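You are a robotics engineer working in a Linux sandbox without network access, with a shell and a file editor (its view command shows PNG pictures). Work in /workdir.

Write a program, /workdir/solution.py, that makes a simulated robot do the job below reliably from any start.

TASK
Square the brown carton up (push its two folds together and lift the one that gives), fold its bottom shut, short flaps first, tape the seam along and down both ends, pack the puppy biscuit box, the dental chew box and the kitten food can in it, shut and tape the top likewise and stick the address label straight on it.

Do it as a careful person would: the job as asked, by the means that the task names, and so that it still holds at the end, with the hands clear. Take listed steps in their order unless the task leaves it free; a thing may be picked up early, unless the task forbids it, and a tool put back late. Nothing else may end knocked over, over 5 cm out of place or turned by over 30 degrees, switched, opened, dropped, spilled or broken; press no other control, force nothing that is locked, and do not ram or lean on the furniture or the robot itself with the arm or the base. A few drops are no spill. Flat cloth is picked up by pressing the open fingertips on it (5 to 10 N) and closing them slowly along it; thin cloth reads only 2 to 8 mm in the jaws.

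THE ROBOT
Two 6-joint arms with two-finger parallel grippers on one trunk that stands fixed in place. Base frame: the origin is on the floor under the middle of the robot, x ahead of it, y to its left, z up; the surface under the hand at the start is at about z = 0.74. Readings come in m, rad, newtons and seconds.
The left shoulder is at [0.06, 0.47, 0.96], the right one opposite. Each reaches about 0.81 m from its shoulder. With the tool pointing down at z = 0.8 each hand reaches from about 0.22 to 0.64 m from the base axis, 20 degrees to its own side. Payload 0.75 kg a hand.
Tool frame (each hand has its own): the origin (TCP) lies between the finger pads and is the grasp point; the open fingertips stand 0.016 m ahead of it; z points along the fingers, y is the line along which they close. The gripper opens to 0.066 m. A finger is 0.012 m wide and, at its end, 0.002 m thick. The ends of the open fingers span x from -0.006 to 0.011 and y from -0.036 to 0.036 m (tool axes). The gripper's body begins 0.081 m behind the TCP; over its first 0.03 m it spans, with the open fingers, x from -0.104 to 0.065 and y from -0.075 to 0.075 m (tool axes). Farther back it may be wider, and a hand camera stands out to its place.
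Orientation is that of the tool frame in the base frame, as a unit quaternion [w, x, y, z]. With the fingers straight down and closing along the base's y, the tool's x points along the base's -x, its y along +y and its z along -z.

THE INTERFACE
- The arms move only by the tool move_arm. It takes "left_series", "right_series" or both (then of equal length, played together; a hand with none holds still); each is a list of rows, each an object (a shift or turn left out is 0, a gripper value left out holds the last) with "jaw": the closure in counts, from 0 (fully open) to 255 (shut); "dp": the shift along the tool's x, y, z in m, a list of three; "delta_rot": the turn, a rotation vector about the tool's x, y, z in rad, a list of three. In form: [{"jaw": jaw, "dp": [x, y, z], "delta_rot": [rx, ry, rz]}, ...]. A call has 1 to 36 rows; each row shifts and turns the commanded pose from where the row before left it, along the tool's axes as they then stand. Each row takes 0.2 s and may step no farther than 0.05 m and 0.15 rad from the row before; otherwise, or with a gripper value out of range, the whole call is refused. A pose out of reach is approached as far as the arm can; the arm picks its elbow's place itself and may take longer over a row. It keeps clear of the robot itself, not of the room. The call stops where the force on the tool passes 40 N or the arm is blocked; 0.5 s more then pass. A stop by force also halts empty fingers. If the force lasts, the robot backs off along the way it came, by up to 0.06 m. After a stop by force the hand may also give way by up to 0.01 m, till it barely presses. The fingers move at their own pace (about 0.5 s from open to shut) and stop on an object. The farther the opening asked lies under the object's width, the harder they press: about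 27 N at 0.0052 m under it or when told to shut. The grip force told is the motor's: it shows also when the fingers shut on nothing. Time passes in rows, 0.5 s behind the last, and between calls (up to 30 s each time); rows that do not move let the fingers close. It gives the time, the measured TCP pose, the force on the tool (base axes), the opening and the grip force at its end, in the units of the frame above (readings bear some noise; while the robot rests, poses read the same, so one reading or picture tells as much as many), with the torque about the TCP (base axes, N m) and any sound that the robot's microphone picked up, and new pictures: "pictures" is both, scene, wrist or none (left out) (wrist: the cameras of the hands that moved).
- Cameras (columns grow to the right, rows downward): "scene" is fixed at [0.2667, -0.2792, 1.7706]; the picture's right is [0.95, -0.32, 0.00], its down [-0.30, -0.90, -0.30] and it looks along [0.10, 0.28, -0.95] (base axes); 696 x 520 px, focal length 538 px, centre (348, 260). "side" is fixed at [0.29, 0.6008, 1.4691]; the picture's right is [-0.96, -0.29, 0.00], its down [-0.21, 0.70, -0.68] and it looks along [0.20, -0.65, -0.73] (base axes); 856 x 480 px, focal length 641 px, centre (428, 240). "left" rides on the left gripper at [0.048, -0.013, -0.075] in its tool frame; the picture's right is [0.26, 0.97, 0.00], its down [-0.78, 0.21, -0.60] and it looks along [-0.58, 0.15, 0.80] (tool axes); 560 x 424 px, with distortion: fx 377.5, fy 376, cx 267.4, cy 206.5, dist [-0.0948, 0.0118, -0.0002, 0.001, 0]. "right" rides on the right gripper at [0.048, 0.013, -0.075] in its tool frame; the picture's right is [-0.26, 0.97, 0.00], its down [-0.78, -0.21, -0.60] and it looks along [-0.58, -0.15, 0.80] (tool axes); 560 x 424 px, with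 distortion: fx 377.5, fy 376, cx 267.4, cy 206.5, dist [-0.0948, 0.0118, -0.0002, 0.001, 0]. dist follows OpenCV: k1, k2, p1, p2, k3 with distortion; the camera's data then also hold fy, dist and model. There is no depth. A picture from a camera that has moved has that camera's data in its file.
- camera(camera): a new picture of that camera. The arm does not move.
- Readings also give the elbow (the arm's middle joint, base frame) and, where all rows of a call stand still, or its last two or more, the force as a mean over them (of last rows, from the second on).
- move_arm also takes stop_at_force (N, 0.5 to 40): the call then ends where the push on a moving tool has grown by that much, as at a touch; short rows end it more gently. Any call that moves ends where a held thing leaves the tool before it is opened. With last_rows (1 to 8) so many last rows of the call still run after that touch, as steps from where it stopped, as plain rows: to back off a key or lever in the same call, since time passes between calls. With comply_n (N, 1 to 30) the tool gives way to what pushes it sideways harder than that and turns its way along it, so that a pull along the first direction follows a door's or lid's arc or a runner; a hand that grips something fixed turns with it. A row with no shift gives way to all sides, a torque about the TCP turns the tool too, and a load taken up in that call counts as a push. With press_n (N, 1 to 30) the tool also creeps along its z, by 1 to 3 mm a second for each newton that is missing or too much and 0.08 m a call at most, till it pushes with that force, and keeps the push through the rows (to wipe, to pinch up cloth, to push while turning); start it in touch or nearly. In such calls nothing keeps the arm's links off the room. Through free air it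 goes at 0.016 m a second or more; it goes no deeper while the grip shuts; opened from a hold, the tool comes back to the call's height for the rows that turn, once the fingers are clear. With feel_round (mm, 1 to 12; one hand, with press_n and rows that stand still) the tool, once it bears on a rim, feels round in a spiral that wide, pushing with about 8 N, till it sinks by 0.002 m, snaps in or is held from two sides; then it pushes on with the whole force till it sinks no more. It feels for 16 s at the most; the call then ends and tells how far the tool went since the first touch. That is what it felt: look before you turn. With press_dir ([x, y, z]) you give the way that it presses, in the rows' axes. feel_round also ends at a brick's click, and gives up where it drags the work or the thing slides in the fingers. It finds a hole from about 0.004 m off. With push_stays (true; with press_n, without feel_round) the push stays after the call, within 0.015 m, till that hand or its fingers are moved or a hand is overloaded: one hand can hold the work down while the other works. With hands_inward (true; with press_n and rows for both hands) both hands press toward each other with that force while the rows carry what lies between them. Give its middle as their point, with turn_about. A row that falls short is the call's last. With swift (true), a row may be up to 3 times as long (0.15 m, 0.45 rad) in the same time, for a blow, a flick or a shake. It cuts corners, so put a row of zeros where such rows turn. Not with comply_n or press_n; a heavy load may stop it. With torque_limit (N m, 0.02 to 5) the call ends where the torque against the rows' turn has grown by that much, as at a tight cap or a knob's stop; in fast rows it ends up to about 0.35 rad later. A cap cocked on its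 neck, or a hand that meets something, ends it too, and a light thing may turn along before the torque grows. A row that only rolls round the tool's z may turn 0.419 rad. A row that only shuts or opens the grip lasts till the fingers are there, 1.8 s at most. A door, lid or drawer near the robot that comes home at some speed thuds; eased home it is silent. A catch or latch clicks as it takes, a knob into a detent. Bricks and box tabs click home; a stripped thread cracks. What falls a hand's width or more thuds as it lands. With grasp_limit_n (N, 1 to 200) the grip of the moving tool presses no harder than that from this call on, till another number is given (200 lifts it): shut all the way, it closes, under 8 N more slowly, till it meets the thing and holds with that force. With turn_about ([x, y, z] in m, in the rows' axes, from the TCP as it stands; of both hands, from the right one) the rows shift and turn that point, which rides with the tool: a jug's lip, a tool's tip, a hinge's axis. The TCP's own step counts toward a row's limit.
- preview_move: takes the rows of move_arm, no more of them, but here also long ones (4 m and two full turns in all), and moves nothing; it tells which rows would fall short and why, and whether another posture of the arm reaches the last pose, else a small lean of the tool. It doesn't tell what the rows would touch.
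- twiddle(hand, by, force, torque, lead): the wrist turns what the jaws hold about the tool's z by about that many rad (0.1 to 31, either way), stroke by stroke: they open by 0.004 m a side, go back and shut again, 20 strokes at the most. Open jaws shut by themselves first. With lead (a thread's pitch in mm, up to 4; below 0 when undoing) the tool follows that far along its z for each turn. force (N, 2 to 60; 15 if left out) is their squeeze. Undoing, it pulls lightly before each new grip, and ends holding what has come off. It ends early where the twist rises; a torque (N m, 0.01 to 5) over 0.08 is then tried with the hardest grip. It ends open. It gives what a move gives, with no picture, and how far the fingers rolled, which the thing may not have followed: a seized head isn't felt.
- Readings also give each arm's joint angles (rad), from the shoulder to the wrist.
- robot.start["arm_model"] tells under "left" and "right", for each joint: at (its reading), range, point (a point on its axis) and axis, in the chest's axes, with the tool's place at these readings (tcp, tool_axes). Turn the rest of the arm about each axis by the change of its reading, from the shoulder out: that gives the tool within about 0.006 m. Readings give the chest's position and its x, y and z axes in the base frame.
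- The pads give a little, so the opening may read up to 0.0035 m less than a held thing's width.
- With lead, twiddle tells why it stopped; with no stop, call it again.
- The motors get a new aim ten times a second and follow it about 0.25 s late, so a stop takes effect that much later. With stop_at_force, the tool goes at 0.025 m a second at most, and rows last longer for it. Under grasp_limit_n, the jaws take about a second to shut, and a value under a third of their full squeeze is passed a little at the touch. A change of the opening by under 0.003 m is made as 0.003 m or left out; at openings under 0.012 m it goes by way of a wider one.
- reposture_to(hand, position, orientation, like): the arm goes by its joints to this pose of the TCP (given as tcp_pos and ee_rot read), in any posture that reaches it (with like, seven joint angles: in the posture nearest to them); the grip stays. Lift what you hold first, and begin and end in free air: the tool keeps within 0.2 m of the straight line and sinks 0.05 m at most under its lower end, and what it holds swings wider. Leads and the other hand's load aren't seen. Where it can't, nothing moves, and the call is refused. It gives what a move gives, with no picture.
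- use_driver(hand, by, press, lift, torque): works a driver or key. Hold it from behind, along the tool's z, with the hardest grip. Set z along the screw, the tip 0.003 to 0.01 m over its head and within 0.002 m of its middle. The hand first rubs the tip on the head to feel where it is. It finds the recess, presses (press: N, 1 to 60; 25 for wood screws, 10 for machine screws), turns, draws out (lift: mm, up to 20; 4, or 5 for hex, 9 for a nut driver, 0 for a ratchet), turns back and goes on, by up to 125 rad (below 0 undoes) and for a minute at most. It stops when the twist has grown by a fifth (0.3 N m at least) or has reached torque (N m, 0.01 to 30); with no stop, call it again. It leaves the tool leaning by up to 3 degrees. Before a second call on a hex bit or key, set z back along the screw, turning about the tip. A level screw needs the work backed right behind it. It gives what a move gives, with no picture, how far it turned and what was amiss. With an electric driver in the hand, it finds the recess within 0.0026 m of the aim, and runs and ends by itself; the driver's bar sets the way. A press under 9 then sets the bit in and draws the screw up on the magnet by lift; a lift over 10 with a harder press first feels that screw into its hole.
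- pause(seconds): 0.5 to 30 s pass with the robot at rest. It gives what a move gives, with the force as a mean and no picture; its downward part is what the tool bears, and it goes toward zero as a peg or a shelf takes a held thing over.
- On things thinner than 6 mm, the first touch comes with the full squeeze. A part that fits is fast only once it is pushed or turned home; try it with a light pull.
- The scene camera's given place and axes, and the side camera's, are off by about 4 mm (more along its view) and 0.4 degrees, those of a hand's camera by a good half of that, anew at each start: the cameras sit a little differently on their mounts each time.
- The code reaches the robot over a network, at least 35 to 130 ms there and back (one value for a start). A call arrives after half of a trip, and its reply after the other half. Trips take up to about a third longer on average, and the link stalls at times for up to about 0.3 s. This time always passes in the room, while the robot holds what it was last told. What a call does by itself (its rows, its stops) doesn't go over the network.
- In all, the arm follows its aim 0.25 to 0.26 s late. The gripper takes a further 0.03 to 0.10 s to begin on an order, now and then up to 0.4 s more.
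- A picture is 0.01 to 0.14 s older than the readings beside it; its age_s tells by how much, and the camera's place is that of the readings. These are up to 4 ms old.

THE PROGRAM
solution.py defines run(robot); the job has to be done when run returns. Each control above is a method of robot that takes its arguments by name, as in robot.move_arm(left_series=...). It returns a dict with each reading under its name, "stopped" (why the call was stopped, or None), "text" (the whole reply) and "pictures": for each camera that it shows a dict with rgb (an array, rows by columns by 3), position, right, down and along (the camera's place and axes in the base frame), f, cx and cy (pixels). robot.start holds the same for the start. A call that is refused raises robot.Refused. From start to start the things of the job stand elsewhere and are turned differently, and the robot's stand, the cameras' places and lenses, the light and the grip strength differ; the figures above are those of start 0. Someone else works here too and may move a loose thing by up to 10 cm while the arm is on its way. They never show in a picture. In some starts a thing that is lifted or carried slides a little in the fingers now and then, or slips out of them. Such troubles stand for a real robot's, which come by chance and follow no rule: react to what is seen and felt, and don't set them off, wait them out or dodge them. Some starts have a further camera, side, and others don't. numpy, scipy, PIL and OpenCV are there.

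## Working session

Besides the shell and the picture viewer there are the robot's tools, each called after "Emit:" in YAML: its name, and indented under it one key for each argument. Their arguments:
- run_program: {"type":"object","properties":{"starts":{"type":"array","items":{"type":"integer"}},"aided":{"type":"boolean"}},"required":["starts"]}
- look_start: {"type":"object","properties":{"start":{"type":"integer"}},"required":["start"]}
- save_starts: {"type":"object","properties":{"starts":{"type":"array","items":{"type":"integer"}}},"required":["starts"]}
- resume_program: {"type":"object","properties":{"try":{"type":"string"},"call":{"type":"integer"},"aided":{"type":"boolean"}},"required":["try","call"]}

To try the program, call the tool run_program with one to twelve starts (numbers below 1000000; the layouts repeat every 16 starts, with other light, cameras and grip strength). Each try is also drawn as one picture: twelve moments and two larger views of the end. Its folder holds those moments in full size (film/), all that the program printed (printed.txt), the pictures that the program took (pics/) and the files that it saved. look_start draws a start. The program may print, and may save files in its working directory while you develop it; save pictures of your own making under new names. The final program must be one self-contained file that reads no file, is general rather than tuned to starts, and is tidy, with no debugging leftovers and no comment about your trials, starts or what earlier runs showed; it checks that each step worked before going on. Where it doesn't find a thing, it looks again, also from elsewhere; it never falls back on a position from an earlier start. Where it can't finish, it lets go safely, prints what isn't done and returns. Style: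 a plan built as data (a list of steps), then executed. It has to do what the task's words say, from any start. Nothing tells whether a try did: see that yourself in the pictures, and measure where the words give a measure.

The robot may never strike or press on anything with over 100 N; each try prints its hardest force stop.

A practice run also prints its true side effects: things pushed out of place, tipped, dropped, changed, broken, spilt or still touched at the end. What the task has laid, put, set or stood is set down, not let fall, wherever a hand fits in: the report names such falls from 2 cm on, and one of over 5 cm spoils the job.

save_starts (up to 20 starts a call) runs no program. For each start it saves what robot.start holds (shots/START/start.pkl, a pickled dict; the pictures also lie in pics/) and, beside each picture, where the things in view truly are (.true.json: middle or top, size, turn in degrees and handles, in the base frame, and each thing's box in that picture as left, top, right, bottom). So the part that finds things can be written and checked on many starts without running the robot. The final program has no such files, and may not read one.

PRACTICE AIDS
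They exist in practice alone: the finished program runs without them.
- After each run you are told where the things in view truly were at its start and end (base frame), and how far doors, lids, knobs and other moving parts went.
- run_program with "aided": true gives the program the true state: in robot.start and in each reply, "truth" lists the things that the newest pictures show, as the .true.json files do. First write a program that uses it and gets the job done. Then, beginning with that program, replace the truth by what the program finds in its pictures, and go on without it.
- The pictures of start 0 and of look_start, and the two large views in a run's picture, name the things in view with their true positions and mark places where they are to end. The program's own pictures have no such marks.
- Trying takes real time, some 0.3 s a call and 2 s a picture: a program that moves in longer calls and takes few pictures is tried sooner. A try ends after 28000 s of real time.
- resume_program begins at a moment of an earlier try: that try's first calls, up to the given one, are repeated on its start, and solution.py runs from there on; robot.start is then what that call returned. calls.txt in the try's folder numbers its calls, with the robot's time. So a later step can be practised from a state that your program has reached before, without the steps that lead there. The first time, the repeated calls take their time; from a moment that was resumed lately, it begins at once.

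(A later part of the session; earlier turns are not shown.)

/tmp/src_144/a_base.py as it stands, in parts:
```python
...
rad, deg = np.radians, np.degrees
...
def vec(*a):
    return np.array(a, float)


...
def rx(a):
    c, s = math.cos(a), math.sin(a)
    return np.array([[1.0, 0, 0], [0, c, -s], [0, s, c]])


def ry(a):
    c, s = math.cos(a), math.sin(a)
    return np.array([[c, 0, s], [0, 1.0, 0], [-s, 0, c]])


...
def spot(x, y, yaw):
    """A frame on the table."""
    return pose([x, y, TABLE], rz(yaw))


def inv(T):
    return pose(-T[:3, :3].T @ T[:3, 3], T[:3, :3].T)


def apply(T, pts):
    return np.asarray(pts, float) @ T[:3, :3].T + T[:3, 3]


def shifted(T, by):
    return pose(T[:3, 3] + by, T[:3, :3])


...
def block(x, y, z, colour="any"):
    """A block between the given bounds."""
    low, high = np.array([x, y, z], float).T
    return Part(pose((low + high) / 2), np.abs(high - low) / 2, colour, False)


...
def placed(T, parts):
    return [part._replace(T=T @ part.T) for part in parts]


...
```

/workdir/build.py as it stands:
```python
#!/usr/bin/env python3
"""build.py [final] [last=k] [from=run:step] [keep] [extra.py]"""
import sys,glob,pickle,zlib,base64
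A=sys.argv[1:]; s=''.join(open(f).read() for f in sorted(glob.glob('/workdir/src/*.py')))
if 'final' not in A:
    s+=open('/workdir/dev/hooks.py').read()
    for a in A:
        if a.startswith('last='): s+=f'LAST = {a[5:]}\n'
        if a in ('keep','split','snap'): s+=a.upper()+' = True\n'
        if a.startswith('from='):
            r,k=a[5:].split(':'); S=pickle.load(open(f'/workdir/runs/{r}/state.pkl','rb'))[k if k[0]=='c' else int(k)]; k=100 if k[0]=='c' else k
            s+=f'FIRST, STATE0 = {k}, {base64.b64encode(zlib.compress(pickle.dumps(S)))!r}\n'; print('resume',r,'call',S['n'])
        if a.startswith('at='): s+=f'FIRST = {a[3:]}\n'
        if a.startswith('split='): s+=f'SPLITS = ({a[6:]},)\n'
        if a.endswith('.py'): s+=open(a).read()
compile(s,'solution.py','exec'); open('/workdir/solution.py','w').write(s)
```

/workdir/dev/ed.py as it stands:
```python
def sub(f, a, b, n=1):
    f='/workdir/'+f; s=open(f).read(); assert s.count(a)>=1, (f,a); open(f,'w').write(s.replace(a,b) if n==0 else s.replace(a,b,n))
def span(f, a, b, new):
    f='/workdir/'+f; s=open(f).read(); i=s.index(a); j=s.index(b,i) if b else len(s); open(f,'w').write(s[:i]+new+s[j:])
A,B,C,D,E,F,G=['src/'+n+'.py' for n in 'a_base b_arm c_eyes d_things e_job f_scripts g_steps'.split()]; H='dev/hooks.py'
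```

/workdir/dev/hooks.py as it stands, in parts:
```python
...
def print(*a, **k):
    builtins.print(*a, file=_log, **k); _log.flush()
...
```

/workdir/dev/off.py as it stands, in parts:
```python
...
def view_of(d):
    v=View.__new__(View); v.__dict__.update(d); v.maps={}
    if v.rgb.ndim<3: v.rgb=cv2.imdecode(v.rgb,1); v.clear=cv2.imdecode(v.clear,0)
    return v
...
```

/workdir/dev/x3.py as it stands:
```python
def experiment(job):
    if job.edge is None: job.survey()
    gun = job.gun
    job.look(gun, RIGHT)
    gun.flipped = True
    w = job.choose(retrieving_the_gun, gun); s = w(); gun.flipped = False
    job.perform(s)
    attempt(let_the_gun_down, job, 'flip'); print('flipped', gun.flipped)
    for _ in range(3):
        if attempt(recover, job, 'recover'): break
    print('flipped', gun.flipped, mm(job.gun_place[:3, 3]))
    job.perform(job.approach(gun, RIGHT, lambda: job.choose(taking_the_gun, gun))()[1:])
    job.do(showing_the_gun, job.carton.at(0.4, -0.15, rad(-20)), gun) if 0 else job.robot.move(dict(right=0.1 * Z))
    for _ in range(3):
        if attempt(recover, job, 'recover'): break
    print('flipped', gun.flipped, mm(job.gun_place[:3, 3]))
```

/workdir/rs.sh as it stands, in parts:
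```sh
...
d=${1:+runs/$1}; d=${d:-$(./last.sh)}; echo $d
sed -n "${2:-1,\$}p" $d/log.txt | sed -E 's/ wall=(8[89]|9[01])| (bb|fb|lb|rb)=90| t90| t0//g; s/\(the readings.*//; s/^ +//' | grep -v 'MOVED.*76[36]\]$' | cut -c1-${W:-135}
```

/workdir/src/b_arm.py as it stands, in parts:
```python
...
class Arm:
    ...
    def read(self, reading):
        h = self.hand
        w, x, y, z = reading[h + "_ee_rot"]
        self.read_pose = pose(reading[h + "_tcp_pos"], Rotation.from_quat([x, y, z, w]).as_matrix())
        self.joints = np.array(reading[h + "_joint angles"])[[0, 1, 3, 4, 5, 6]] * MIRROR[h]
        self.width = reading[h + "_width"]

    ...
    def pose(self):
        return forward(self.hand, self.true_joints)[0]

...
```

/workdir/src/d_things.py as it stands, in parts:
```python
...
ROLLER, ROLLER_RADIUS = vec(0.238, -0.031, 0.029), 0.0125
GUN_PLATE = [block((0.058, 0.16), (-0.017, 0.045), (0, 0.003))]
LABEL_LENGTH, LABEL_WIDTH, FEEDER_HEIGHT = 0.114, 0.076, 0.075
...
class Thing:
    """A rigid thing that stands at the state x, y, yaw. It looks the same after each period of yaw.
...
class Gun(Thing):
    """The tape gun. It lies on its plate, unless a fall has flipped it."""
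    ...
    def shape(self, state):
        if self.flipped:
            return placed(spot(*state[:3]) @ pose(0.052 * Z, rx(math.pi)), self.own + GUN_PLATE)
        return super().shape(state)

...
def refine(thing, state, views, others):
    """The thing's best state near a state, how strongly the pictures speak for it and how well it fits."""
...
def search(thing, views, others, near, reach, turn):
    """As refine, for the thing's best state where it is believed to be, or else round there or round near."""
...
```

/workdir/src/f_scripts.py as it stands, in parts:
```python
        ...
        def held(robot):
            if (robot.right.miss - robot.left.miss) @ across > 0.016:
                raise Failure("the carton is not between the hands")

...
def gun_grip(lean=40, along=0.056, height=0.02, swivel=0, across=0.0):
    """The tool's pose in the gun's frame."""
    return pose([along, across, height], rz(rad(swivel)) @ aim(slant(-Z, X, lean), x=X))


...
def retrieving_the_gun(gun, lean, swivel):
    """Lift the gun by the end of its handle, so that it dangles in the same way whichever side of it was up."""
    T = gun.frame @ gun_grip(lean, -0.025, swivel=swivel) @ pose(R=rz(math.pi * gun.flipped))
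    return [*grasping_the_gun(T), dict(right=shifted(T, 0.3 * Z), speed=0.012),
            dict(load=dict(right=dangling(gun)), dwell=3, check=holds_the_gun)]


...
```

Emit:
run_program:
  starts: [305,306,312,308]
  aided: true

```text
start 305: the program ran to its end; ended at 230 s after 116 calls; force stops 0; side effects: none; picture: runs/147_start305/film.png
truly, at the start (base frame, m): brown carton middle [0.46, -0.113, 0.742], turned -90.0 degrees; puppy biscuit box middle [0.481, 0.086, 0.759], turned 70.0 degrees; brown carton inside top [0.415, -0.113, 0.828], turned -90.0 degrees; dental chew box middle [0.313, 0.223, 0.756], turned 93.0 degrees; kitten food can middle [0.317, 0.087, 0.759], turned 77.0 degrees; address label middle [0.575, 0.148, 0.815], turned -90.0 degrees; orange ball middle [0.327, 0.301, 0.762], turned -90.0 degrees; blue ball middle [0.389, 0.301, 0.762], turned -90.0 degrees; thumb nut middle [0.47, 0.271, 0.747], turned -90.0 degrees; ball stand middle [0.358, 0.333, 0.744], turned -90.0 degrees; green ball middle [0.327, 0.363, 0.762], turned -90.0 degrees; brown carton left bottom flap middle [0.37, -0.077, 0.749], turned to 0.0 degrees (shut 90.0, open 0.0); yellow ball middle [0.389, 0.363, 0.762], turned -90.0 degrees; brown carton front bottom flap middle [0.366, -0.113, 0.742], turned to 0.0 degrees (shut 90.0, open 0.0); pompom teaser middle [0.56, 0.267, 0.778], turned -90.0 degrees; brown carton back bottom flap middle [0.366, -0.282, 0.752], turned to 0.0 degrees (shut 90.0, open 0.0)
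truly, at the end (base frame, m): brown carton middle [0.46, -0.113, 0.742], turned -90.0 degrees; puppy biscuit box middle [0.481, 0.086, 0.759], turned 70.0 degrees; brown carton inside top [0.415, -0.113, 0.828], turned -90.0 degrees; dental chew box middle [0.313, 0.223, 0.756], turned 93.0 degrees; kitten food can middle [0.317, 0.087, 0.759], turned 77.0 degrees; address label middle [0.575, 0.148, 0.815], turned -90.0 degrees; brown carton left bottom flap middle [0.37, -0.077, 0.749], turned to 0.0 degrees (shut 90.0, open 0.0); brown carton back bottom flap middle [0.366, -0.282, 0.752], turned to 0.0 degrees (shut 90.0, open 0.0); brown carton right bottom flap middle [0.37, -0.318, 0.745], turned to -0.0 degrees (shut 90.0, open 0.0); brown carton front bottom flap middle [0.366, -0.113, 0.742], turned to 0.0 degrees (shut 90.0, open 0.0); brown carton left wall middle [0.46, -0.077, 0.749], turned to 2.0 degrees (shut 90.0, open 0.0); brown carton back wall middle [0.46, -0.282, 0.752], turned to 178.0 degrees (shut 90.0, open 0.0); brown carton right wall middle [0.46, -0.318, 0.745], turned to 2.0 degrees (shut 90.0, open 0.0); brown carton left top flap middle [0.55, -0.077, 0.749], turned to 0.0 degrees (shut 90.0, open 0.0); brown carton front top flap middle [0.554, -0.113, 0.742], turned to 0.0 degrees (shut 90.0, open 0.0); brown carton back top flap middle [0.554, -0.282, 0.752], turned to 0.0 degrees (shut 90.0, open 0.0)
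truly, parts that move: brown carton left bottom flap turns from 90 (shut) to 0 (open) degrees: 0 at the start, 0 to 0 on the way, 0 at the end; brown carton front bottom flap turns from 90 (shut) to 0 (open) degrees: 0 at the start, 0 to 0 on the way, 0 at the end; brown carton back bottom flap turns from 90 (shut) to 0 (open) degrees: 0 at the start, 0 to 0 on the way, 0 at the end; brown carton right bottom flap turns from 90 (shut) to 0 (open) degrees: -0 at the start, -0 to -0 on the way, -0 at the end; brown carton right wall turns from 90 (shut) to 0 (open) degrees: 2 at the start, 2 to 2 on the way, 2 at the end; brown carton back wall turns from 90 (shut) to 0 (open) degrees: 178 at the start, 178 to 178 on the way, 178 at the end; brown carton right top flap turns from 90 (shut) to 0 (open) degrees: -0 at the start, -0 to -0 on the way, -0 at the end; brown carton back top flap turns from 90 (shut) to 0 (open) degrees: 0 at the start, 0 to 0 on the way, 0 at the end

start 306: the program ran to its end; ended at 90 s after 39 calls; force stops 0; side effects: none; picture: runs/147_start306/film.png
truly, at the start (base frame, m): brown carton middle [0.412, -0.149, 0.742], turned -92.0 degrees; puppy biscuit box middle [0.422, 0.121, 0.759], turned 24.0 degrees; brown carton inside top [0.368, -0.148, 0.828], turned -92.0 degrees; dental chew box middle [0.388, 0.031, 0.756], turned -9.0 degrees; kitten food can middle [0.287, 0.036, 0.759], turned -108.0 degrees; address label middle [0.535, 0.052, 0.815], turned -94.0 degrees; blue ball middle [0.339, 0.251, 0.762], turned -90.0 degrees; orange ball middle [0.277, 0.251, 0.762], turned -90.0 degrees; thumb nut middle [0.42, 0.22, 0.747], turned -90.0 degrees; pompom teaser middle [0.51, 0.217, 0.778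], turned -90.0 degrees; label feeder middle [0.561, 0.051, 0.777], turned -94.0 degrees; brown carton left bottom flap middle [0.323, -0.111, 0.749], turned to 0.0 degrees (shut 90.0, open 0.0); ball stand middle [0.308, 0.282, 0.744], turned -90.0 degrees; brown carton left wall middle [0.413, -0.114, 0.749], turned to 2.0 degrees (shut 90.0, open 0.0); yellow ball middle [0.339, 0.313, 0.762], turned -90.0 degrees; brown carton front bottom flap middle [0.319, -0.146, 0.742], turned to 0.0 degrees (shut 90.0, open 0.0)
truly, at the end (base frame, m): brown carton middle [0.412, -0.149, 0.742], turned -92.0 degrees; puppy biscuit box middle [0.422, 0.121, 0.759], turned 24.0 degrees; brown carton inside top [0.368, -0.148, 0.828], turned -92.0 degrees; dental chew box middle [0.388, 0.031, 0.756], turned -9.0 degrees; kitten food can middle [0.287, 0.036, 0.759], turned -108.0 degrees; address label middle [0.535, 0.052, 0.815], turned -94.0 degrees; red tape gun middle [0.26, -0.452, 0.792], turned -63.0 degrees; orange ball middle [0.277, 0.251, 0.762], turned -90.0 degrees; blue ball middle [0.339, 0.251, 0.762], turned -90.0 degrees; green ball middle [0.277, 0.313, 0.762], turned -90.0 degrees; yellow ball middle [0.339, 0.313, 0.762], turned -90.0 degrees; ball stand middle [0.308, 0.282, 0.744], turned -90.0 degrees; thumb nut middle [0.42, 0.22, 0.747], turned -90.0 degrees; brown carton right bottom flap middle [0.316, -0.351, 0.745], turned to -0.0 degrees (shut 90.0, open 0.0); brown carton right wall middle [0.406, -0.354, 0.745], turned to 2.0 degrees (shut 90.0, open 0.0); pompom teaser middle [0.51, 0.217, 0.778], turned -90.0 degrees
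truly, parts that move: brown carton left bottom flap turns from 90 (shut) to 0 (open) degrees: 0 at the start, 0 to 0 on the way, 0 at the end; brown carton left wall turns from 90 (shut) to 0 (open) degrees: 2 at the start, 2 to 2 on the way, 2 at the end; brown carton front bottom flap turns from 90 (shut) to 0 (open) degrees: 0 at the start, 0 to 0 on the way, 0 at the end; brown carton right bottom flap turns from 90 (shut) to 0 (open) degrees: -0 at the start, -0 to -0 on the way, -0 at the end; brown carton back wall turns from 90 (shut) to 0 (open) degrees: 178 at the start, 178 to 178 on the way, 178 at the end; brown carton back top flap turns from 90 (shut) to 0 (open) degrees: 0 at the start, 0 to 0 on the way, 0 at the end; brown carton right top flap turns from 90 (shut) to 0 (open) degrees: -0 at the start, -0 to -0 on the way, -0 at the end; brown carton front top flap turns from 90 (shut) to 0 (open) degrees: 0 at the start, 0 to 0 on the way, 0 at the end

start 312: the program ran to its end; ended at 214 s after 142 calls; force stops 1, the hardest at 43 N; side effects: wj gun is still touched; picture: runs/147_start312/film.png
truly, at the start (base frame, m): brown carton middle [0.433, -0.139, 0.742], turned -71.0 degrees; puppy biscuit box middle [0.424, 0.103, 0.759], turned 88.0 degrees; brown carton inside top [0.391, -0.153, 0.828], turned -71.0 degrees; dental chew box middle [0.39, 0.22, 0.756], turned 153.0 degrees; kitten food can middle [0.318, 0.08, 0.759], turned -88.0 degrees; address label middle [0.604, 0.088, 0.815], turned -84.0 degrees; brown carton left bottom flap middle [0.336, -0.134, 0.749], turned to 0.0 degrees (shut 90.0, open 0.0); brown carton front bottom flap middle [0.344, -0.169, 0.742], turned to 0.0 degrees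 (shut 90.0, open 0.0); brown carton left wall middle [0.422, -0.105, 0.749], turned to 2.0 degrees (shut 90.0, open 0.0); orange ball middle [0.327, 0.301, 0.762], turned -90.0 degrees; blue ball middle [0.389, 0.301, 0.762], turned -90.0 degrees; green ball middle [0.327, 0.363, 0.762], turned -90.0 degrees; brown carton left top flap middle [0.507, -0.077, 0.749], turned to 0.0 degrees (shut 90.0, open 0.0); ball stand middle [0.358, 0.333, 0.744], turned -90.0 degrees; brown carton back bottom flap middle [0.398, -0.33, 0.752], turned to 0.0 degrees (shut 90.0, open 0.0); yellow ball middle [0.389, 0.363, 0.762], turned -90.0 degrees
truly, at the end (base frame, m): brown carton middle [0.433, -0.139, 0.742], turned -71.0 degrees; puppy biscuit box middle [0.424, 0.103, 0.759], turned 88.0 degrees; brown carton inside top [0.391, -0.153, 0.828], turned -71.0 degrees; dental chew box middle [0.39, 0.22, 0.756], turned 153.0 degrees; kitten food can middle [0.318, 0.08, 0.759], turned -88.0 degrees; address label middle [0.604, 0.088, 0.815], turned -84.0 degrees; red tape gun middle [0.558, -0.506, 0.768], turned 12.0 degrees; brown carton right wall middle [0.499, -0.333, 0.745], turned to 2.0 degrees (shut 90.0, open 0.0); brown carton right bottom flap middle [0.413, -0.362, 0.745], turned to -0.0 degrees (shut 90.0, open 0.0); brown carton back wall middle [0.487, -0.3, 0.752], turned to 178.0 degrees (shut 90.0, open 0.0); brown carton back bottom flap middle [0.398, -0.33, 0.752], turned to 0.0 degrees (shut 90.0, open 0.0); brown carton right top flap middle [0.584, -0.304, 0.745], turned to -0.0 degrees (shut 90.0, open 0.0); brown carton back top flap middle [0.576, -0.27, 0.752], turned to 0.0 degrees (shut 90.0, open 0.0); spinner game leaflet middle [0.811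, -0.413, 0.873], turned 90.0 degrees; brown carton front bottom flap middle [0.344, -0.169, 0.742], turned to 0.0 degrees (shut 90.0, open 0.0); brown carton front top flap middle [0.522, -0.109, 0.742], turned to 0.0 degrees (shut 90.0, open 0.0)
truly, parts that move: brown carton left bottom flap turns from 90 (shut) to 0 (open) degrees: 0 at the start, 0 to 0 on the way, 0 at the end; brown carton front bottom flap turns from 90 (shut) to 0 (open) degrees: 0 at the start, 0 to 0 on the way, 0 at the end; brown carton left wall turns from 90 (shut) to 0 (open) degrees: 2 at the start, 2 to 2 on the way, 2 at the end; brown carton left top flap turns from 90 (shut) to 0 (open) degrees: 0 at the start, 0 to 0 on the way, 0 at the end; brown carton back bottom flap turns from 90 (shut) to 0 (open) degrees: 0 at the start, 0 to 0 on the way, 0 at the end; brown carton right bottom flap turns from 90 (shut) to 0 (open) degrees: -0 at the start, -0 to -0 on the way, -0 at the end; brown carton right wall turns from 90 (shut) to 0 (open) degrees: 2 at the start, 2 to 2 on the way, 2 at the end; brown carton back wall turns from 90 (shut) to 0 (open) degrees: 178 at the start, 178 to 178 on the way, 178 at the end

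start 308: the program ran to its end; ended at 223 s after 114 calls; force stops 0; side effects: none; picture: runs/147_start308/film.png
truly, at the start (base frame, m): brown carton middle [0.493, -0.005, 0.742], turned -84.0 degrees; puppy biscuit box middle [0.467, 0.215, 0.759], turned -90.0 degrees; brown carton inside top [0.449, -0.009, 0.828], turned -84.0 degrees; dental chew box middle [0.362, 0.3, 0.756], turned -76.0 degrees; kitten food can middle [0.325, 0.179, 0.759], turned -85.0 degrees; address label middle [0.555, 0.2, 0.815], turned -87.0 degrees; brown carton front bottom flap middle [0.4, -0.015, 0.742], turned to 0.0 degrees (shut 90.0, open 0.0); brown carton left bottom flap middle [0.4, 0.021, 0.749], turned to 0.0 degrees (shut 90.0, open 0.0); brown carton back bottom flap middle [0.417, -0.183, 0.752], turned to 0.0 degrees (shut 90.0, open 0.0); brown carton left wall middle [0.489, 0.03, 0.749], turned to 2.0 degrees (shut 90.0, open 0.0); blue ball middle [0.389, 0.401, 0.762], turned -90.0 degrees; pompom teaser middle [0.56, 0.367, 0.778], turned -90.0 degrees; brown carton right bottom flap middle [0.425, -0.218, 0.745], turned to -0.0 degrees (shut 90.0, open 0.0); thumb nut middle [0.47, 0.37, 0.747], turned -90.0 degrees; brown carton back wall middle [0.511, -0.174, 0.752], turned to 178.0 degrees (shut 90.0, open 0.0); yellow ball middle [0.389, 0.463, 0.762], turned -90.0 degrees
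truly, at the end (base frame, m): puppy biscuit box middle [0.467, 0.215, 0.759], turned -90.0 degrees; brown carton inside top [0.442, -0.008, 0.829], turned -81.0 degrees; dental chew box middle [0.362, 0.3, 0.756], turned -76.0 degrees; kitten food can middle [0.325, 0.179, 0.759], turned -85.0 degrees; address label middle [0.555, 0.2, 0.815], turned -87.0 degrees; brown carton left bottom flap middle [0.392, 0.019, 0.749], turned to 0.0 degrees (shut 90.0, open 0.0); brown carton back bottom flap middle [0.421, -0.184, 0.752], turned to 0.0 degrees (shut 90.0, open 0.0); brown carton right bottom flap middle [0.431, -0.218, 0.745], turned to 0.0 degrees (shut 90.0, open 0.0); brown carton front bottom flap middle [0.394, -0.016, 0.742], turned to -0.0 degrees (shut 90.0, open 0.0); brown carton left wall middle [0.481, 0.034, 0.749], turned to 2.0 degrees (shut 90.0, open 0.0); brown carton back wall middle [0.514, -0.168, 0.752], turned to 178.0 degrees (shut 90.0, open 0.0); brown carton right wall middle [0.519, -0.203, 0.745], turned to 2.0 degrees (shut 90.0, open 0.0); red tape gun middle [0.435, -0.392, 0.769], turned 23.0 degrees; brown carton left top flap middle [0.569, 0.048, 0.749], turned to 0.0 degrees (shut 90.0, open 0.0); brown carton front top flap middle [0.579, 0.014, 0.742], turned to -0.0 degrees (shut 90.0, open 0.0); label feeder middle [0.581, 0.202, 0.777], turned -87.0 degrees
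truly, parts that move: brown carton front bottom flap turns from 90 (shut) to 0 (open) degrees: 0 at the start, 0 to 0 on the way, -0 at the end; brown carton left bottom flap turns from 90 (shut) to 0 (open) degrees: 0 at the start, 0 to 0 on the way, 0 at the end; brown carton back bottom flap turns from 90 (shut) to 0 (open) degrees: 0 at the start, 0 to 0 on the way, 0 at the end; brown carton left wall turns from 90 (shut) to 0 (open) degrees: 2 at the start, 2 to 2 on the way, 2 at the end; brown carton right bottom flap turns from 90 (shut) to 0 (open) degrees: -0 at the start, -0 to -0 on the way, 0 at the end; brown carton back wall turns from 90 (shut) to 0 (open) degrees: 178 at the start, 178 to 178 on the way, 178 at the end; brown carton right wall turns from 90 (shut) to 0 (open) degrees: 2 at the start, 2 to 2 on the way, 2 at the end; brown carton back top flap turns from 90 (shut) to 0 (open) degrees: 0 at the start, 0 to 0 on the way, 0 at the end
```

```bash
cd /workdir; for s in 305 306 312 308; do echo == $s; sed -n '8,$p' runs/147_start$s/log.txt | sed -E 's/C\[[-0-9,]*\] y-?[0-9]+ t[0-9]+ (wall=[0-9.]+)?//' | grep -v "^   \.\[" | cut -c1-150 | head -42; done
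```

```text
== 305
  plan retrieving_the_gun 0.1 lean:0
   g[40] goal[-425,189,249] m[-2,2,2] true[-326,206,14] off[-1,0,0] p0 F[-1,-1,-6] w22 lm[-1,1,-1] 
  plan letting_the_gun_down 0.0 
   MOVED [44] red tape gun [529,-541,779]->[537,-543,767]
   TXT 46 right hand out of reach, approached as far as the arm can: row 1 (row 1: the arm can't take that pose from this posture; short by 0.0 m and 
  see[52] tape gun q0.63/15 [446,-525] 5 err[2,5] 1.4 z0.761 t176
flipped True
  see[57] brown carton q0.79/1 [462,-110] [91,178,0,0,0,0] err[2,3,0] 0.5 |  
  plan retrieving_the_gun 0.1 lean:0
  see[59] tape gun q0.43/5 NOT FOUND  
  see[63] tape gun q0.62/1 [445,-522] 5 err[3,3] 1.3 z0.761 t176
  plan retrieving_the_gun 0.1 lean:0
  see[65] tape gun q0.50/5 [446,-521] 5 err[4,3] 1.1 z0.761 t176
   g[70] goal[-410,126,249] m[1,1,4] true[-385,113,-7] off[0,0,1] p0 F[0,-1,-5] w22 lm[1,0,12] 
  plan letting_the_gun_down 0.0 
   MOVED [74] red tape gun [531,-509,786]->[534,-508,771]
  see[81] tape gun q0.75/15 [443,-530] 4 err[0,5] -1.4 z0.769 t0
  see[87] brown carton q0.69/1 [462,-109] [90,178,0,0,0,0] err[2,4,0] 0.1 |  
flipped False [384,-535,740]
  plan taking_the_gun 0.1 swivel:5
  see[89] tape gun q0.74/1 [445,-530] 4 err[2,5] -1.1 z0.769 t0
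   g[95] goal[-411,36,53] m[3,-4,5] true[-419,-140,52] off[1,0,0] p0 F[-1,1,-6] w22 lm[2,-2,3] 
   g[96] goal[-411,36,153] m[2,-4,6] true[-414,-139,154] off[1,0,0] p0 F[0,0,-7] w22 lm[2,-2,2] 
   g[97] goal[-409,32,159] m[-1,-3,7] true[-416,-141,162] off[0,0,0] p0 F[-1,0,-6] w22 lm[0,-2,2] 
   g[98] goal[-409,32,159] m[-1,-3,7] true[-416,-142,165] off[0,0,0] p0 F[0,-1,-5] w22 lm[0,-2,2] 
   g[99] goal[-409,32,209] m[0,-2,8] true[-416,-141,216] off[0,0,0] p0 F[-1,0,-6] w22 lm[0,0,2] 
  see[101] brown carton q0.78/1 [461,-108] [90,178,0,0,0,0] err[1,4,0] 0.4 |  
  plan letting_the_gun_down 0.0 
  see[111] tape gun q0.73/11 [346,-534] 3 err[0,5] -0.9 z0.769 t0
  see[116] brown carton q0.69/1 [462,-109] [90,178,0,0,0,0] err[2,3,0] 0.1 |  
flipped False [384,-535,740]
ALL DONE
END [116] t=229.8
== 306
  plan retrieving_the_gun 0.0 lean:20
   TXT 39 stopped in row 25 (right hand): the held thing left the tool; the commanded pose is now the measured one
Traceback (most recent call last):
  File "solution.py", line 2546, in run
    if 'experiment' in globals(): experiment(job)
                                  ~~~~~~~~~~^^^^^
  File "solution.py", line 2565, in experiment
    job.perform(s)
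    ~~~~~~~~~~~^^^
  File "solution.py", line 1408, in perform
    flush()
    ~~~~~^^
  File "solution.py", line 1403, in flush
    robot.move(*pending)
    ~~~~~~~~~~^^^^^^^^^^
  File "solution.py", line 2503, in move
    try: return _move(s, *legs, **k)
                ~~~~~^^^^^^^^^^^^^^^
  File "solution.py", line 481, in move
    raise Failure(f"a move was stopped ({stopped})")
<run_path>.Failure: a move was stopped (stopped in row 25 (right hand): the held thing left the tool; the commanded pose is now the measured one)

END [39] t=89.9
== 312
  plan retrieving_the_gun 0.1 lean:0
   g[40] goal[-350,57,249] m[1,-2,3] true[-245,33,19] off[1,-3,2] p0 F[0,0,-6] w22 lm[0,0,0] 
  plan letting_the_gun_down 0.2 nearer:0.06 swivel:5
   MOVED [44] red tape gun [521,-507,776]->[530,-509,767]
  see[51] tape gun q0.62/14 [432,-514] 14 err[-3,-3] 2.3 z0.761 t176
flipped True
  see[56] brown carton q0.82/1 [431,-143] [108,178,0,0,0,0] err[-2,-4,0] -0.6 | 
  plan retrieving_the_gun 0.1 lean:0
  see[58] tape gun q0.40/5 NOT FOUND  
  see[62] tape gun q0.58/1 [430,-518] 16 err[-5,-7] 4.2 z0.761 t176
  plan retrieving_the_gun 0.0 
  see[64] tape gun q0.41/5 NOT FOUND  
  see[68] tape gun q0.56/5 [430,-518] 16 err[-5,-7] 4.1 z0.761 t176
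  plan retrieving_the_gun 0.0 
  see[70] tape gun q0.40/5 NOT FOUND  
  see[74] tape gun q0.57/5 [430,-518] 16 err[-5,-7] 4.0 z0.761 t176
  plan retrieving_the_gun 0.0 swivel:10
  see[76] tape gun q0.36/5 NOT FOUND  
  see[80] tape gun q0.56/5 [430,-518] 16 err[-5,-7] 4.3 z0.761 t176
Trouble, trying to recover: the tape gun is never where it was seen.
  see[85] brown carton q0.81/1 [433,-143] [109,178,0,0,0,0] err[0,-4,0] -0.1 |  
  plan retrieving_the_gun 0.0 
  see[87] tape gun q0.41/5 NOT FOUND  
  see[91] tape gun q0.56/5 [430,-518] 16 err[-5,-7] 4.3 z0.761 t176
  plan retrieving_the_gun 0.0 
  see[93] tape gun q0.38/5 NOT FOUND  
  see[97] tape gun q0.56/5 [430,-518] 16 err[-5,-7] 4.1 z0.761 t176
  plan retrieving_the_gun 0.0 
  see[99] tape gun q0.39/5 NOT FOUND  
  see[103] tape gun q0.57/1 [430,-518] 16 err[-5,-7] 4.0 z0.761 t176
  plan retrieving_the_gun 0.0 swivel:10
  see[105] tape gun q0.38/5 NOT FOUND  
  see[109] tape gun q0.57/1 [430,-518] 16 err[-5,-7] 3.9 z0.761 t176
Trouble, trying to recover: the tape gun is never where it was seen.
  see[114] brown carton q0.80/1 [433,-143] [109,178,0,0,0,0] err[0,-4,0] -0.1 |  
  plan retrieving_the_gun 0.0 swivel:10
  see[116] tape gun q0.38/5 NOT FOUND  
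  see[120] tape gun q0.57/5 [430,-518] 16 err[-5,-7] 3.7 z0.761 t176
  plan retrieving_the_gun 0.0 swivel:10
  see[122] tape gun q0.35/5 NOT FOUND  
  see[126] tape gun q0.56/5 [430,-518] 16 err[-5,-7] 4.1 z0.761 t176
  plan retrieving_the_gun 0.0 swivel:10
== 308
  plan retrieving_the_gun 0.1 lean:0
   g[40] goal[-412,260,249] m[2,0,3] true[-306,269,19] off[1,-1,0] p0 F[0,-1,-5] w22 lm[-1,2,-1] 
  plan letting_the_gun_down 0.1 swivel:10
   MOVED [44] red tape gun [522,-388,773]->[533,-389,767]
  see[51] tape gun q0.60/15 [442,-410] 25 err[2,-4] 1.7 z0.761 t174
flipped True
  see[56] brown carton q0.82/1 [494,-3] [98,178,0,0,0,0] err[5,0,0] -0.3 | 
  plan retrieving_the_gun 0.1 lean:0
  see[58] tape gun q0.39/5 NOT FOUND  
  see[62] tape gun q0.51/5 [437,-403] 23 err[1,-2] 0.8 z0.761 t174
  plan retrieving_the_gun 0.1 lean:0
  see[64] tape gun q0.48/5 [437,-402] 23 err[1,0] 0.6 z0.761 t176
   g[69] goal[-394,223,249] m[1,0,1] true[-354,195,-11] off[0,-1,0] p0 F[0,-1,-5] w22 lm[-1,1,5] 
  plan letting_the_gun_down 0.1 swivel:10
  see[80] tape gun q0.79/15 [464,-406] 22 err[2,0] -1.1 z0.769 t1
  see[85] brown carton q0.67/1 [492,-1] [98,178,0,0,0,0] err[4,0,-1] -0.6 |  
flipped False [388,-429,740]
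  plan taking_the_gun 0.3 swivel:10
  see[87] tape gun q0.76/1 [463,-407] 22 err[1,-1] -1.2 z0.769 t1
   g[93] goal[-381,109,53] m[4,-1,6] true[-334,-58,79] off[1,0,1] p0 F[0,-1,-7] w22 lm[2,-1,0] 
   g[94] goal[-381,109,153] m[2,-3,6] true[-335,-60,178] off[1,0,1] p0 F[0,0,-7] w22 lm[2,-1,0] 
   g[95] goal[-379,106,159] m[1,-2,6] true[-336,-62,184] off[0,0,0] p0 F[-1,-1,-5] w22 lm[0,0,-1] 
   g[96] goal[-379,106,159] m[1,-3,7] true[-337,-62,186] off[0,0,0] p0 F[0,-1,-5] w22 lm[0,-1,-1] 
   g[97] goal[-379,106,209] m[0,-2,5] true[-337,-62,236] off[0,0,0] p0 F[0,-1,-7] w22 lm[-1,-1,1] 
  see[99] brown carton q0.79/1 [491,0] [99,178,0,0,0,0] err[4,0,0] 0.2 |  
  plan letting_the_gun_down 0.1 swivel:10
  see[109] tape gun q0.77/11 [356,-445] 21 err[1,-1] -1.7 z0.769 t0
  see[114] brown carton q0.73/1 [490,0] [99,178,0,0,0,0] err[4,0,0] 0.2 |  
flipped False [388,-429,740]
ALL DONE
END [114] t=222.6
```

View /workdir/runs/147_start305/film.png

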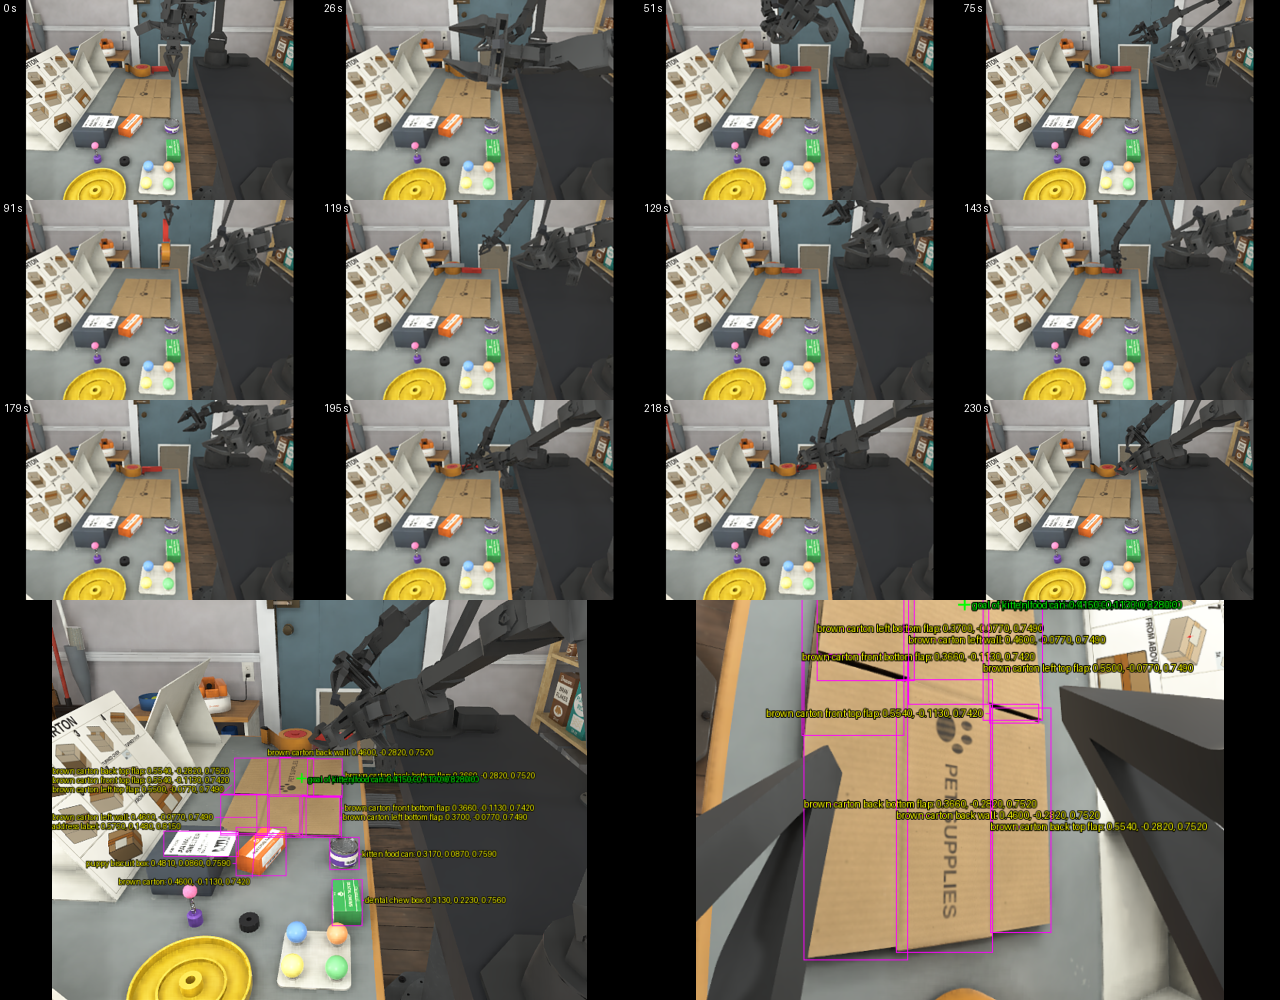

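```bash
cd /workdir; python3 dev/v2.py 147_start312/look58@0 147_start312/look62@0 147_start305/look63@0 147_start308/look62@0 2>&1 | tail -3; tail -12 runs/147_start312/log.txt | cut -c1-160; grep "^   \.\[3[6-9]" runs/147_start306/log.txt | cut -c1-100;  cat dev/v2.py
```

```text
    ~~~~~^^
  File "solution.py", line 1403, in flush
    robot.move(*pending)
    ~~~~~~~~~~^^^^^^^^^^
  File "solution.py", line 2503, in move
    try: return _move(s, *legs, **k)
                ~~~~~^^^^^^^^^^^^^^^
  File "solution.py", line 481, in move
    raise Failure(f"a move was stopped ({stopped})")
<run_path>.Failure: a move was stopped (stopped in row 4 (right hand): the force on the tool passed its limit at 43 N (the readings are from after the stop); th

END [142] t=214.2
   .[36] r[301,-576,785] m[-1,0,0] F[0,0,2] w46 C[412,-149,742] y-92 t0 wall=2.0  
   .[37] r[301,-576,745] m[-1,1,-1] F[-2,2,0] w46 C[412,-149,742] y-92 t0 wall=2.0  
   .[38] r[301,-576,745] m[-1,0,-1] F[-2,1,2] w22 C[412,-149,742] y-92 t0 wall=2.0  
   .[39] r[302,-574,1045] m[0,0,0] F[1,0,-1] w0 C[412,-149,742] y-92 t0 wall=2.0  
exec(open('/workdir/dev/off.py').read())
ims=[]
for f in sys.argv[1:]:
    f,_,ks=f.partition('@'); d=pickle.load(open('/workdir/runs/'+f+'.pkl','rb')); V=[view_of(v) for v in d['views']]
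    ims+=[cv2.resize(V[int(k)].rgb[...,::-1],(520,390)) for k in ks or '0']
sheet(ims,3)
```

View /workdir/v/m.png

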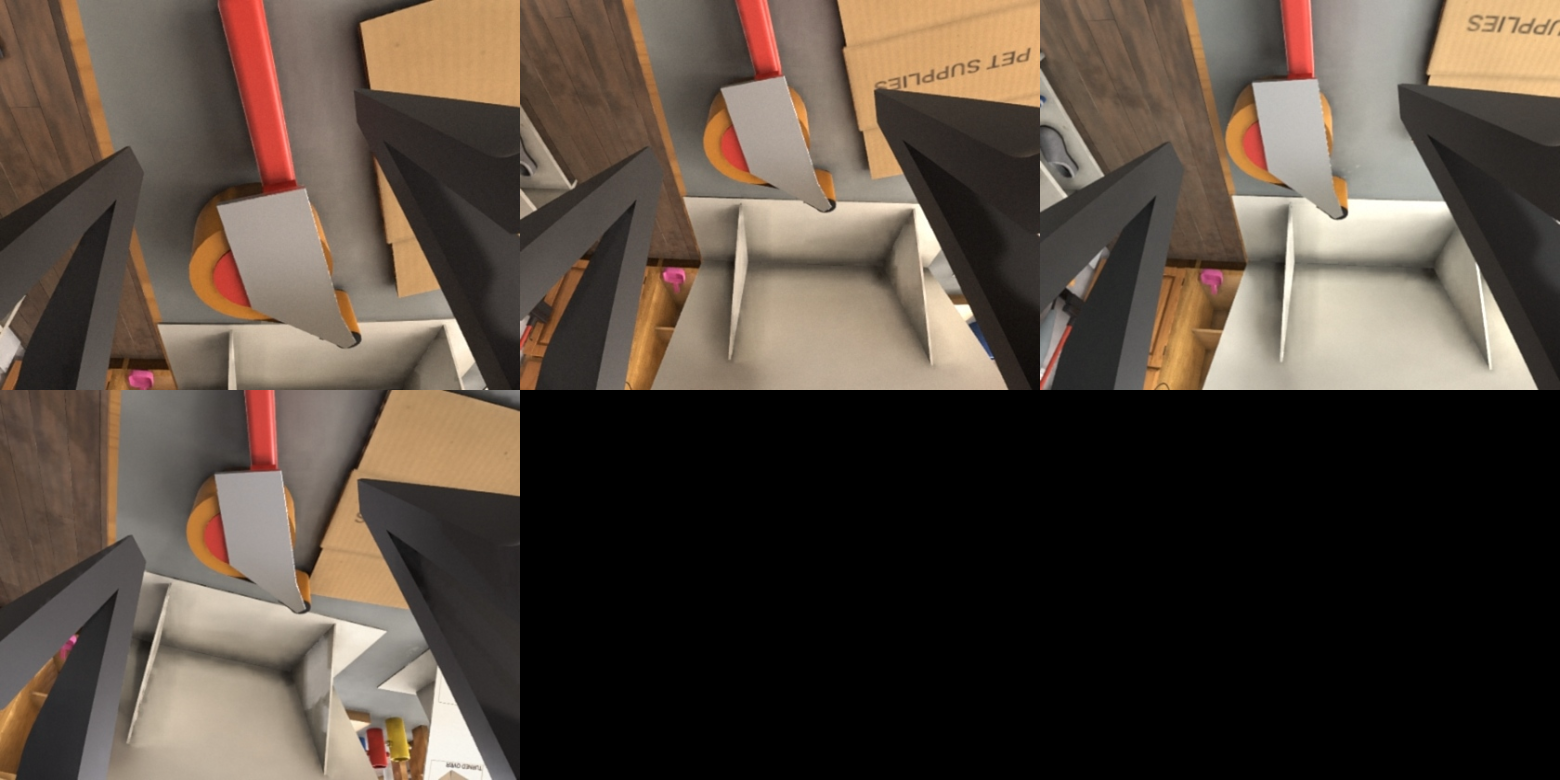

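```bash
cd /workdir; cat dev/off.py | head -30; cat > /tmp/t2.py <<'EOF'
exec(open('/workdir/dev/off.py').read())
L=[('147_start312',58),('147_start312',62),('147_start312',70),('147_start305',59),('147_start305',65),('147_start308',58),('147_start308',64),('147_start308',62)]
D=[]
for r,n in L:
    d=pickle.load(open(f'/workdir/runs/{r}/look{n}.pkl','rb')); V=[view_of(v) for v in d['views']]
    s=d['state']['things'][1]['state'].copy(); D.append((V,s))
g=Gun(); g.flipped=True
def run(z,tilt,roll,plate):
    out=[]
    g.shape=lambda state: placed(spot(*state[:3])@pose(z*Z,ry(-rad(tilt))@rx(math.pi+rad(roll))),g.own+plate)
    for V,s in D: out.append(refine(g,s,V,[])[2])
    return np.round(out,2), round(np.mean(out),3)
print(run(0.052,0,0,GUN_PLATE))
for z,t,r in [(0.05,4,0),(0.05,3,0),(0.05,2,0),(0.05,3,3),(0.05,3,-3)]: print(z,t,r,run(z,t,r,GUN_PLATE))
for x0,x1,y0,y1 in [(0.06,0.2,-0.017,0.045),(0.06,0.17,-0.02,0.045),(0.06,0.17,-0.015,0.04),(0.065,0.17,-0.015,0.045),(0.06,0.17,-0.015,0.05)]:
    print((x0,x1,y0,y1),run(0.05,3,0,[block((x0,x1),(y0,y1),(0,0.003))]))
EOF
python3 /tmp/t2.py
```

```text
import glob,pickle,sys,time,json
for f in sorted(glob.glob('/workdir/src/*.py')): exec(compile(open(f).read(),f,'exec'))
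np.set_printoptions(suppress=True,precision=3,linewidth=220)
class Fake:
    class Refused(Exception): pass
    def __init__(s,start): s.start=start
def view_of(d):
    v=View.__new__(View); v.__dict__.update(d); v.maps={}
    if v.rgb.ndim<3: v.rgb=cv2.imdecode(v.rgb,1); v.clear=cv2.imdecode(v.clear,0)
    return v
class Mock:
    "kinematic stand-in for the robot"
    class Refused(Exception): pass
    def __init__(s,n):
        s.start=pickle.load(open(f'/workdir/shots/{n}/start.pkl','rb')); s.t=0; s.n=0; s.truth={}
        s.T={h:Arm(h,s.start).read_pose for h in HANDS}; s.w={h:OPEN for h in HANDS}; s.q={h:Arm(h,s.start).joints for h in HANDS}; s.A={h:Arm(h,s.start) for h in HANDS}
    def reading(s):
        r=dict(time=round(s.t,1),stopped=None,text='',pictures={}); s.n+=1
        for h in HANDS:
            q=solve(h,s.T[h])[0]; q=q-s.A[h].weight_lag(q); s.q[h]=q; T=forward(h,q)[0]; x,y,z,w=Rotation.from_matrix(T[:3,:3]).as_quat()
            r.update({h+'_tcp_pos':T[:3,3].tolist(),h+'_ee_rot':[w,x,y,z],h+'_joint angles':np.insert(q*MIRROR[h],2,0).tolist(),h+'_wrist_force':[0,0,0],h+'_width':s.w[h]})
        return r
    def move_arm(s,left_series,right_series,grasp_limit_n=0):
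        assert 1<=len(left_series)==len(right_series)<=36
        for h,rows in zip(HANDS,(left_series,right_series)):
            for r in rows:
                json.dumps(r); assert np.linalg.norm(r['dp'])<=0.05 and np.linalg.norm(r['delta_rot'])<=0.15 and 0<=r['jaw']<=255
                s.T[h]=s.T[h]@pose(r['dp'],rot(r['delta_rot'])); s.w[h]=OPEN*(1-r['jaw']/255)
        s.t+=0.2*len(left_series)+0.65; return s.reading()
    def reposture_to(s,hand,position,orientation,like):
(array([0.38, 0.57, 0.4 , 0.4 , 0.47, 0.2 , 0.35, 0.51]), np.float64(0.408))
0.05 4 0 (array([0.53, 0.59, 0.5 , 0.48, 0.5 , 0.47, 0.54, 0.56]), np.float64(0.52))
0.05 3 0 (array([0.53, 0.59, 0.5 , 0.48, 0.52, 0.41, 0.5 , 0.55]), np.float64(0.51))
0.05 2 0 (array([0.52, 0.63, 0.52, 0.48, 0.58, 0.38, 0.43, 0.58]), np.float64(0.516))
0.05 3 3 (array([0.44, 0.57, 0.4 , 0.44, 0.5 , 0.39, 0.43, 0.52]), np.float64(0.461))
0.05 3 -3 (array([0.5 , 0.6 , 0.52, 0.48, 0.45, 0.48, 0.51, 0.51]), np.float64(0.506))
(0.06, 0.2, -0.017, 0.045) (array([0.49, 0.62, 0.44, 0.26, 0.48, 0.43, 0.49, 0.57]), np.float64(0.474))
(0.06, 0.17, -0.02, 0.045) (array([0.57, 0.62, 0.49, 0.51, 0.53, 0.47, 0.56, 0.58]), np.float64(0.541))
(0.06, 0.17, -0.015, 0.04) (array([0.47, 0.56, 0.38, 0.44, 0.46, 0.41, 0.47, 0.52]), np.float64(0.463))
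(0.065, 0.17, -0.015, 0.045) (array([0.45, 0.52, 0.38, 0.4 , 0.46, 0.38, 0.45, 0.5 ]), np.float64(0.441))
(0.06, 0.17, -0.015, 0.05) (array([0.49, 0.57, 0.43, 0.43, 0.46, 0.38, 0.46, 0.53]), np.float64(0.468))
```

```bash
cd /workdir; cat >> /tmp/t2.py <<'EOF'
print()
best=None
def score(p):
    z,t,r,x0,x1,y0,y1=p
    return run(z,t,r,[block((x0,x1),(y0,y1),(0,0.003))])
p=np.array([0.05,3,-1,0.058,0.17,-0.02,0.045]); S=np.array([0.002,0.7,1.2,0.002,0.008,0.002,0.002]); rng=np.random.default_rng(1)
b=score(p)[1]; t0=time.time()
while time.time()-t0<100:
    q=p+S*rng.normal(size=7)*(rng.random(7)<0.4); c=score(q)[1]
    if c>b: p,b=q,c
print(np.round(p,4).tolist(),score(p))
EOF
sed -i '/^print(run(0.052/d; /^for z,t,r in/d; /^for x0,x1/d; /^    print((x0/d' /tmp/t2.py; python3 /tmp/t2.py
```

```text
[0.0491, 3.362, 0.6102, 0.0562, 0.179, -0.022, 0.043] (array([0.7 , 0.75, 0.65, 0.67, 0.66, 0.59, 0.68, 0.72]), np.float64(0.678))
```

```bash
cd /workdir; cat > /tmp/t3.py <<'EOF'
exec(open('/workdir/dev/off.py').read())
import re
P={'old':GUN_PLATE,'new':[block((0.056,0.179),(-0.022,0.043),(0,0.003))]}
R={k:[] for k in P}
for f in sorted(glob.glob('/workdir/runs/144_*/grip*.pkl')):
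    d=pickle.load(open(f,'rb')); V=[view_of(v) for v in d['views']]; tool=d['tool']; g=d['truth'].get('red tape gun')
    n=re.search(r'grip(\d+)',f).group(1); l=[l for l in open(f[:f.rindex('/')]+'/log.txt') if f'grip[{n}]' in l][0]
    m=re.search(r'\] \[(-?\d+),(-?\d+),(-?\d+)\] ([\d.]+)',l); s0=vec(float(m[4]),int(m[1])/1000,int(m[3])/1000,0,0)
    for k,plate in P.items():
        own=Gun().own+plate; held=Thing('g',own,0); held.shape,held.spread=lambda state: placed(tool@inv(gun_grip(*state)),own),vec(3,0.006,0.003,1,0.002)
        s,_,q=refine(held,s0,V,[]); G=tool@inv(gun_grip(*s))
        e=np.concatenate([apply(G,0.029*Z)-g['handles'][0],apply(G,[0.094,0.0168,0.029])-g['centre']])*1000 if g else np.full(6,np.nan)
        R[k].append([q,*s,*1000*apply(G,ROLLER),*e])
for k in R: R[k]=np.array(R[k]); print(k,'q',R[k][:,0].mean().round(3),R[k][:,0].min().round(2),'err mean',np.nanmean(R[k][:,9:],0).round(1),'sd',np.nanstd(R[k][:,9:],0).round(1))
d=R['new']-R['old']; print('roller diff',d[:,6:9].mean(0),d[:,6:9].std(0),np.abs(d[:,6:9]).max(0))
EOF
python3 /tmp/t3.py
```

```text
old q 0.576 0.47 err mean [-1.6  0.   1.9 -2.6  0.5  1. ] sd [4.8 4.2 2.9 4.3 4.4 2.8]
new q 0.646 0.55 err mean [-0.1 -0.6  1.8 -1.6  0.   0.9] sd [4.7 4.2 2.9 4.3 4.4 2.9]
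roller diff [ 0.14  -0.372  0.06 ] [0.702 0.547 0.814] [1.485 1.635 3.594]
```

```bash
cd /workdir; cat > /tmp/e5.py <<'EOF'
import sys; sys.path.insert(0,'dev')
from ed import *
sub(D,'block((0.058, 0.16), (-0.017, 0.045), (0, 0.003))','block((0.056, 0.179), (-0.022, 0.043), (0, 0.003))')
sub(D,'pose(0.052 * Z, rx(math.pi))','pose(0.049 * Z, ry(-0.06) @ rx(math.pi))')
sub(F,'gun_grip(lean, -0.025, swivel=swivel)','gun_grip(lean, -0.002, swivel=swivel)')
sub(F,'Lift the gun by the end of its handle, so','Lift the gun by the middle of its handle, so')
sub(F,'dict(right=shifted(T, 0.3 * Z), speed=0.012)','dict(right=shifted(T, 0.29 * Z), speed=0.012)')
EOF
python3 /tmp/e5.py; ./build.py at=50 dev/x3.py
```

```text
(no output)
```

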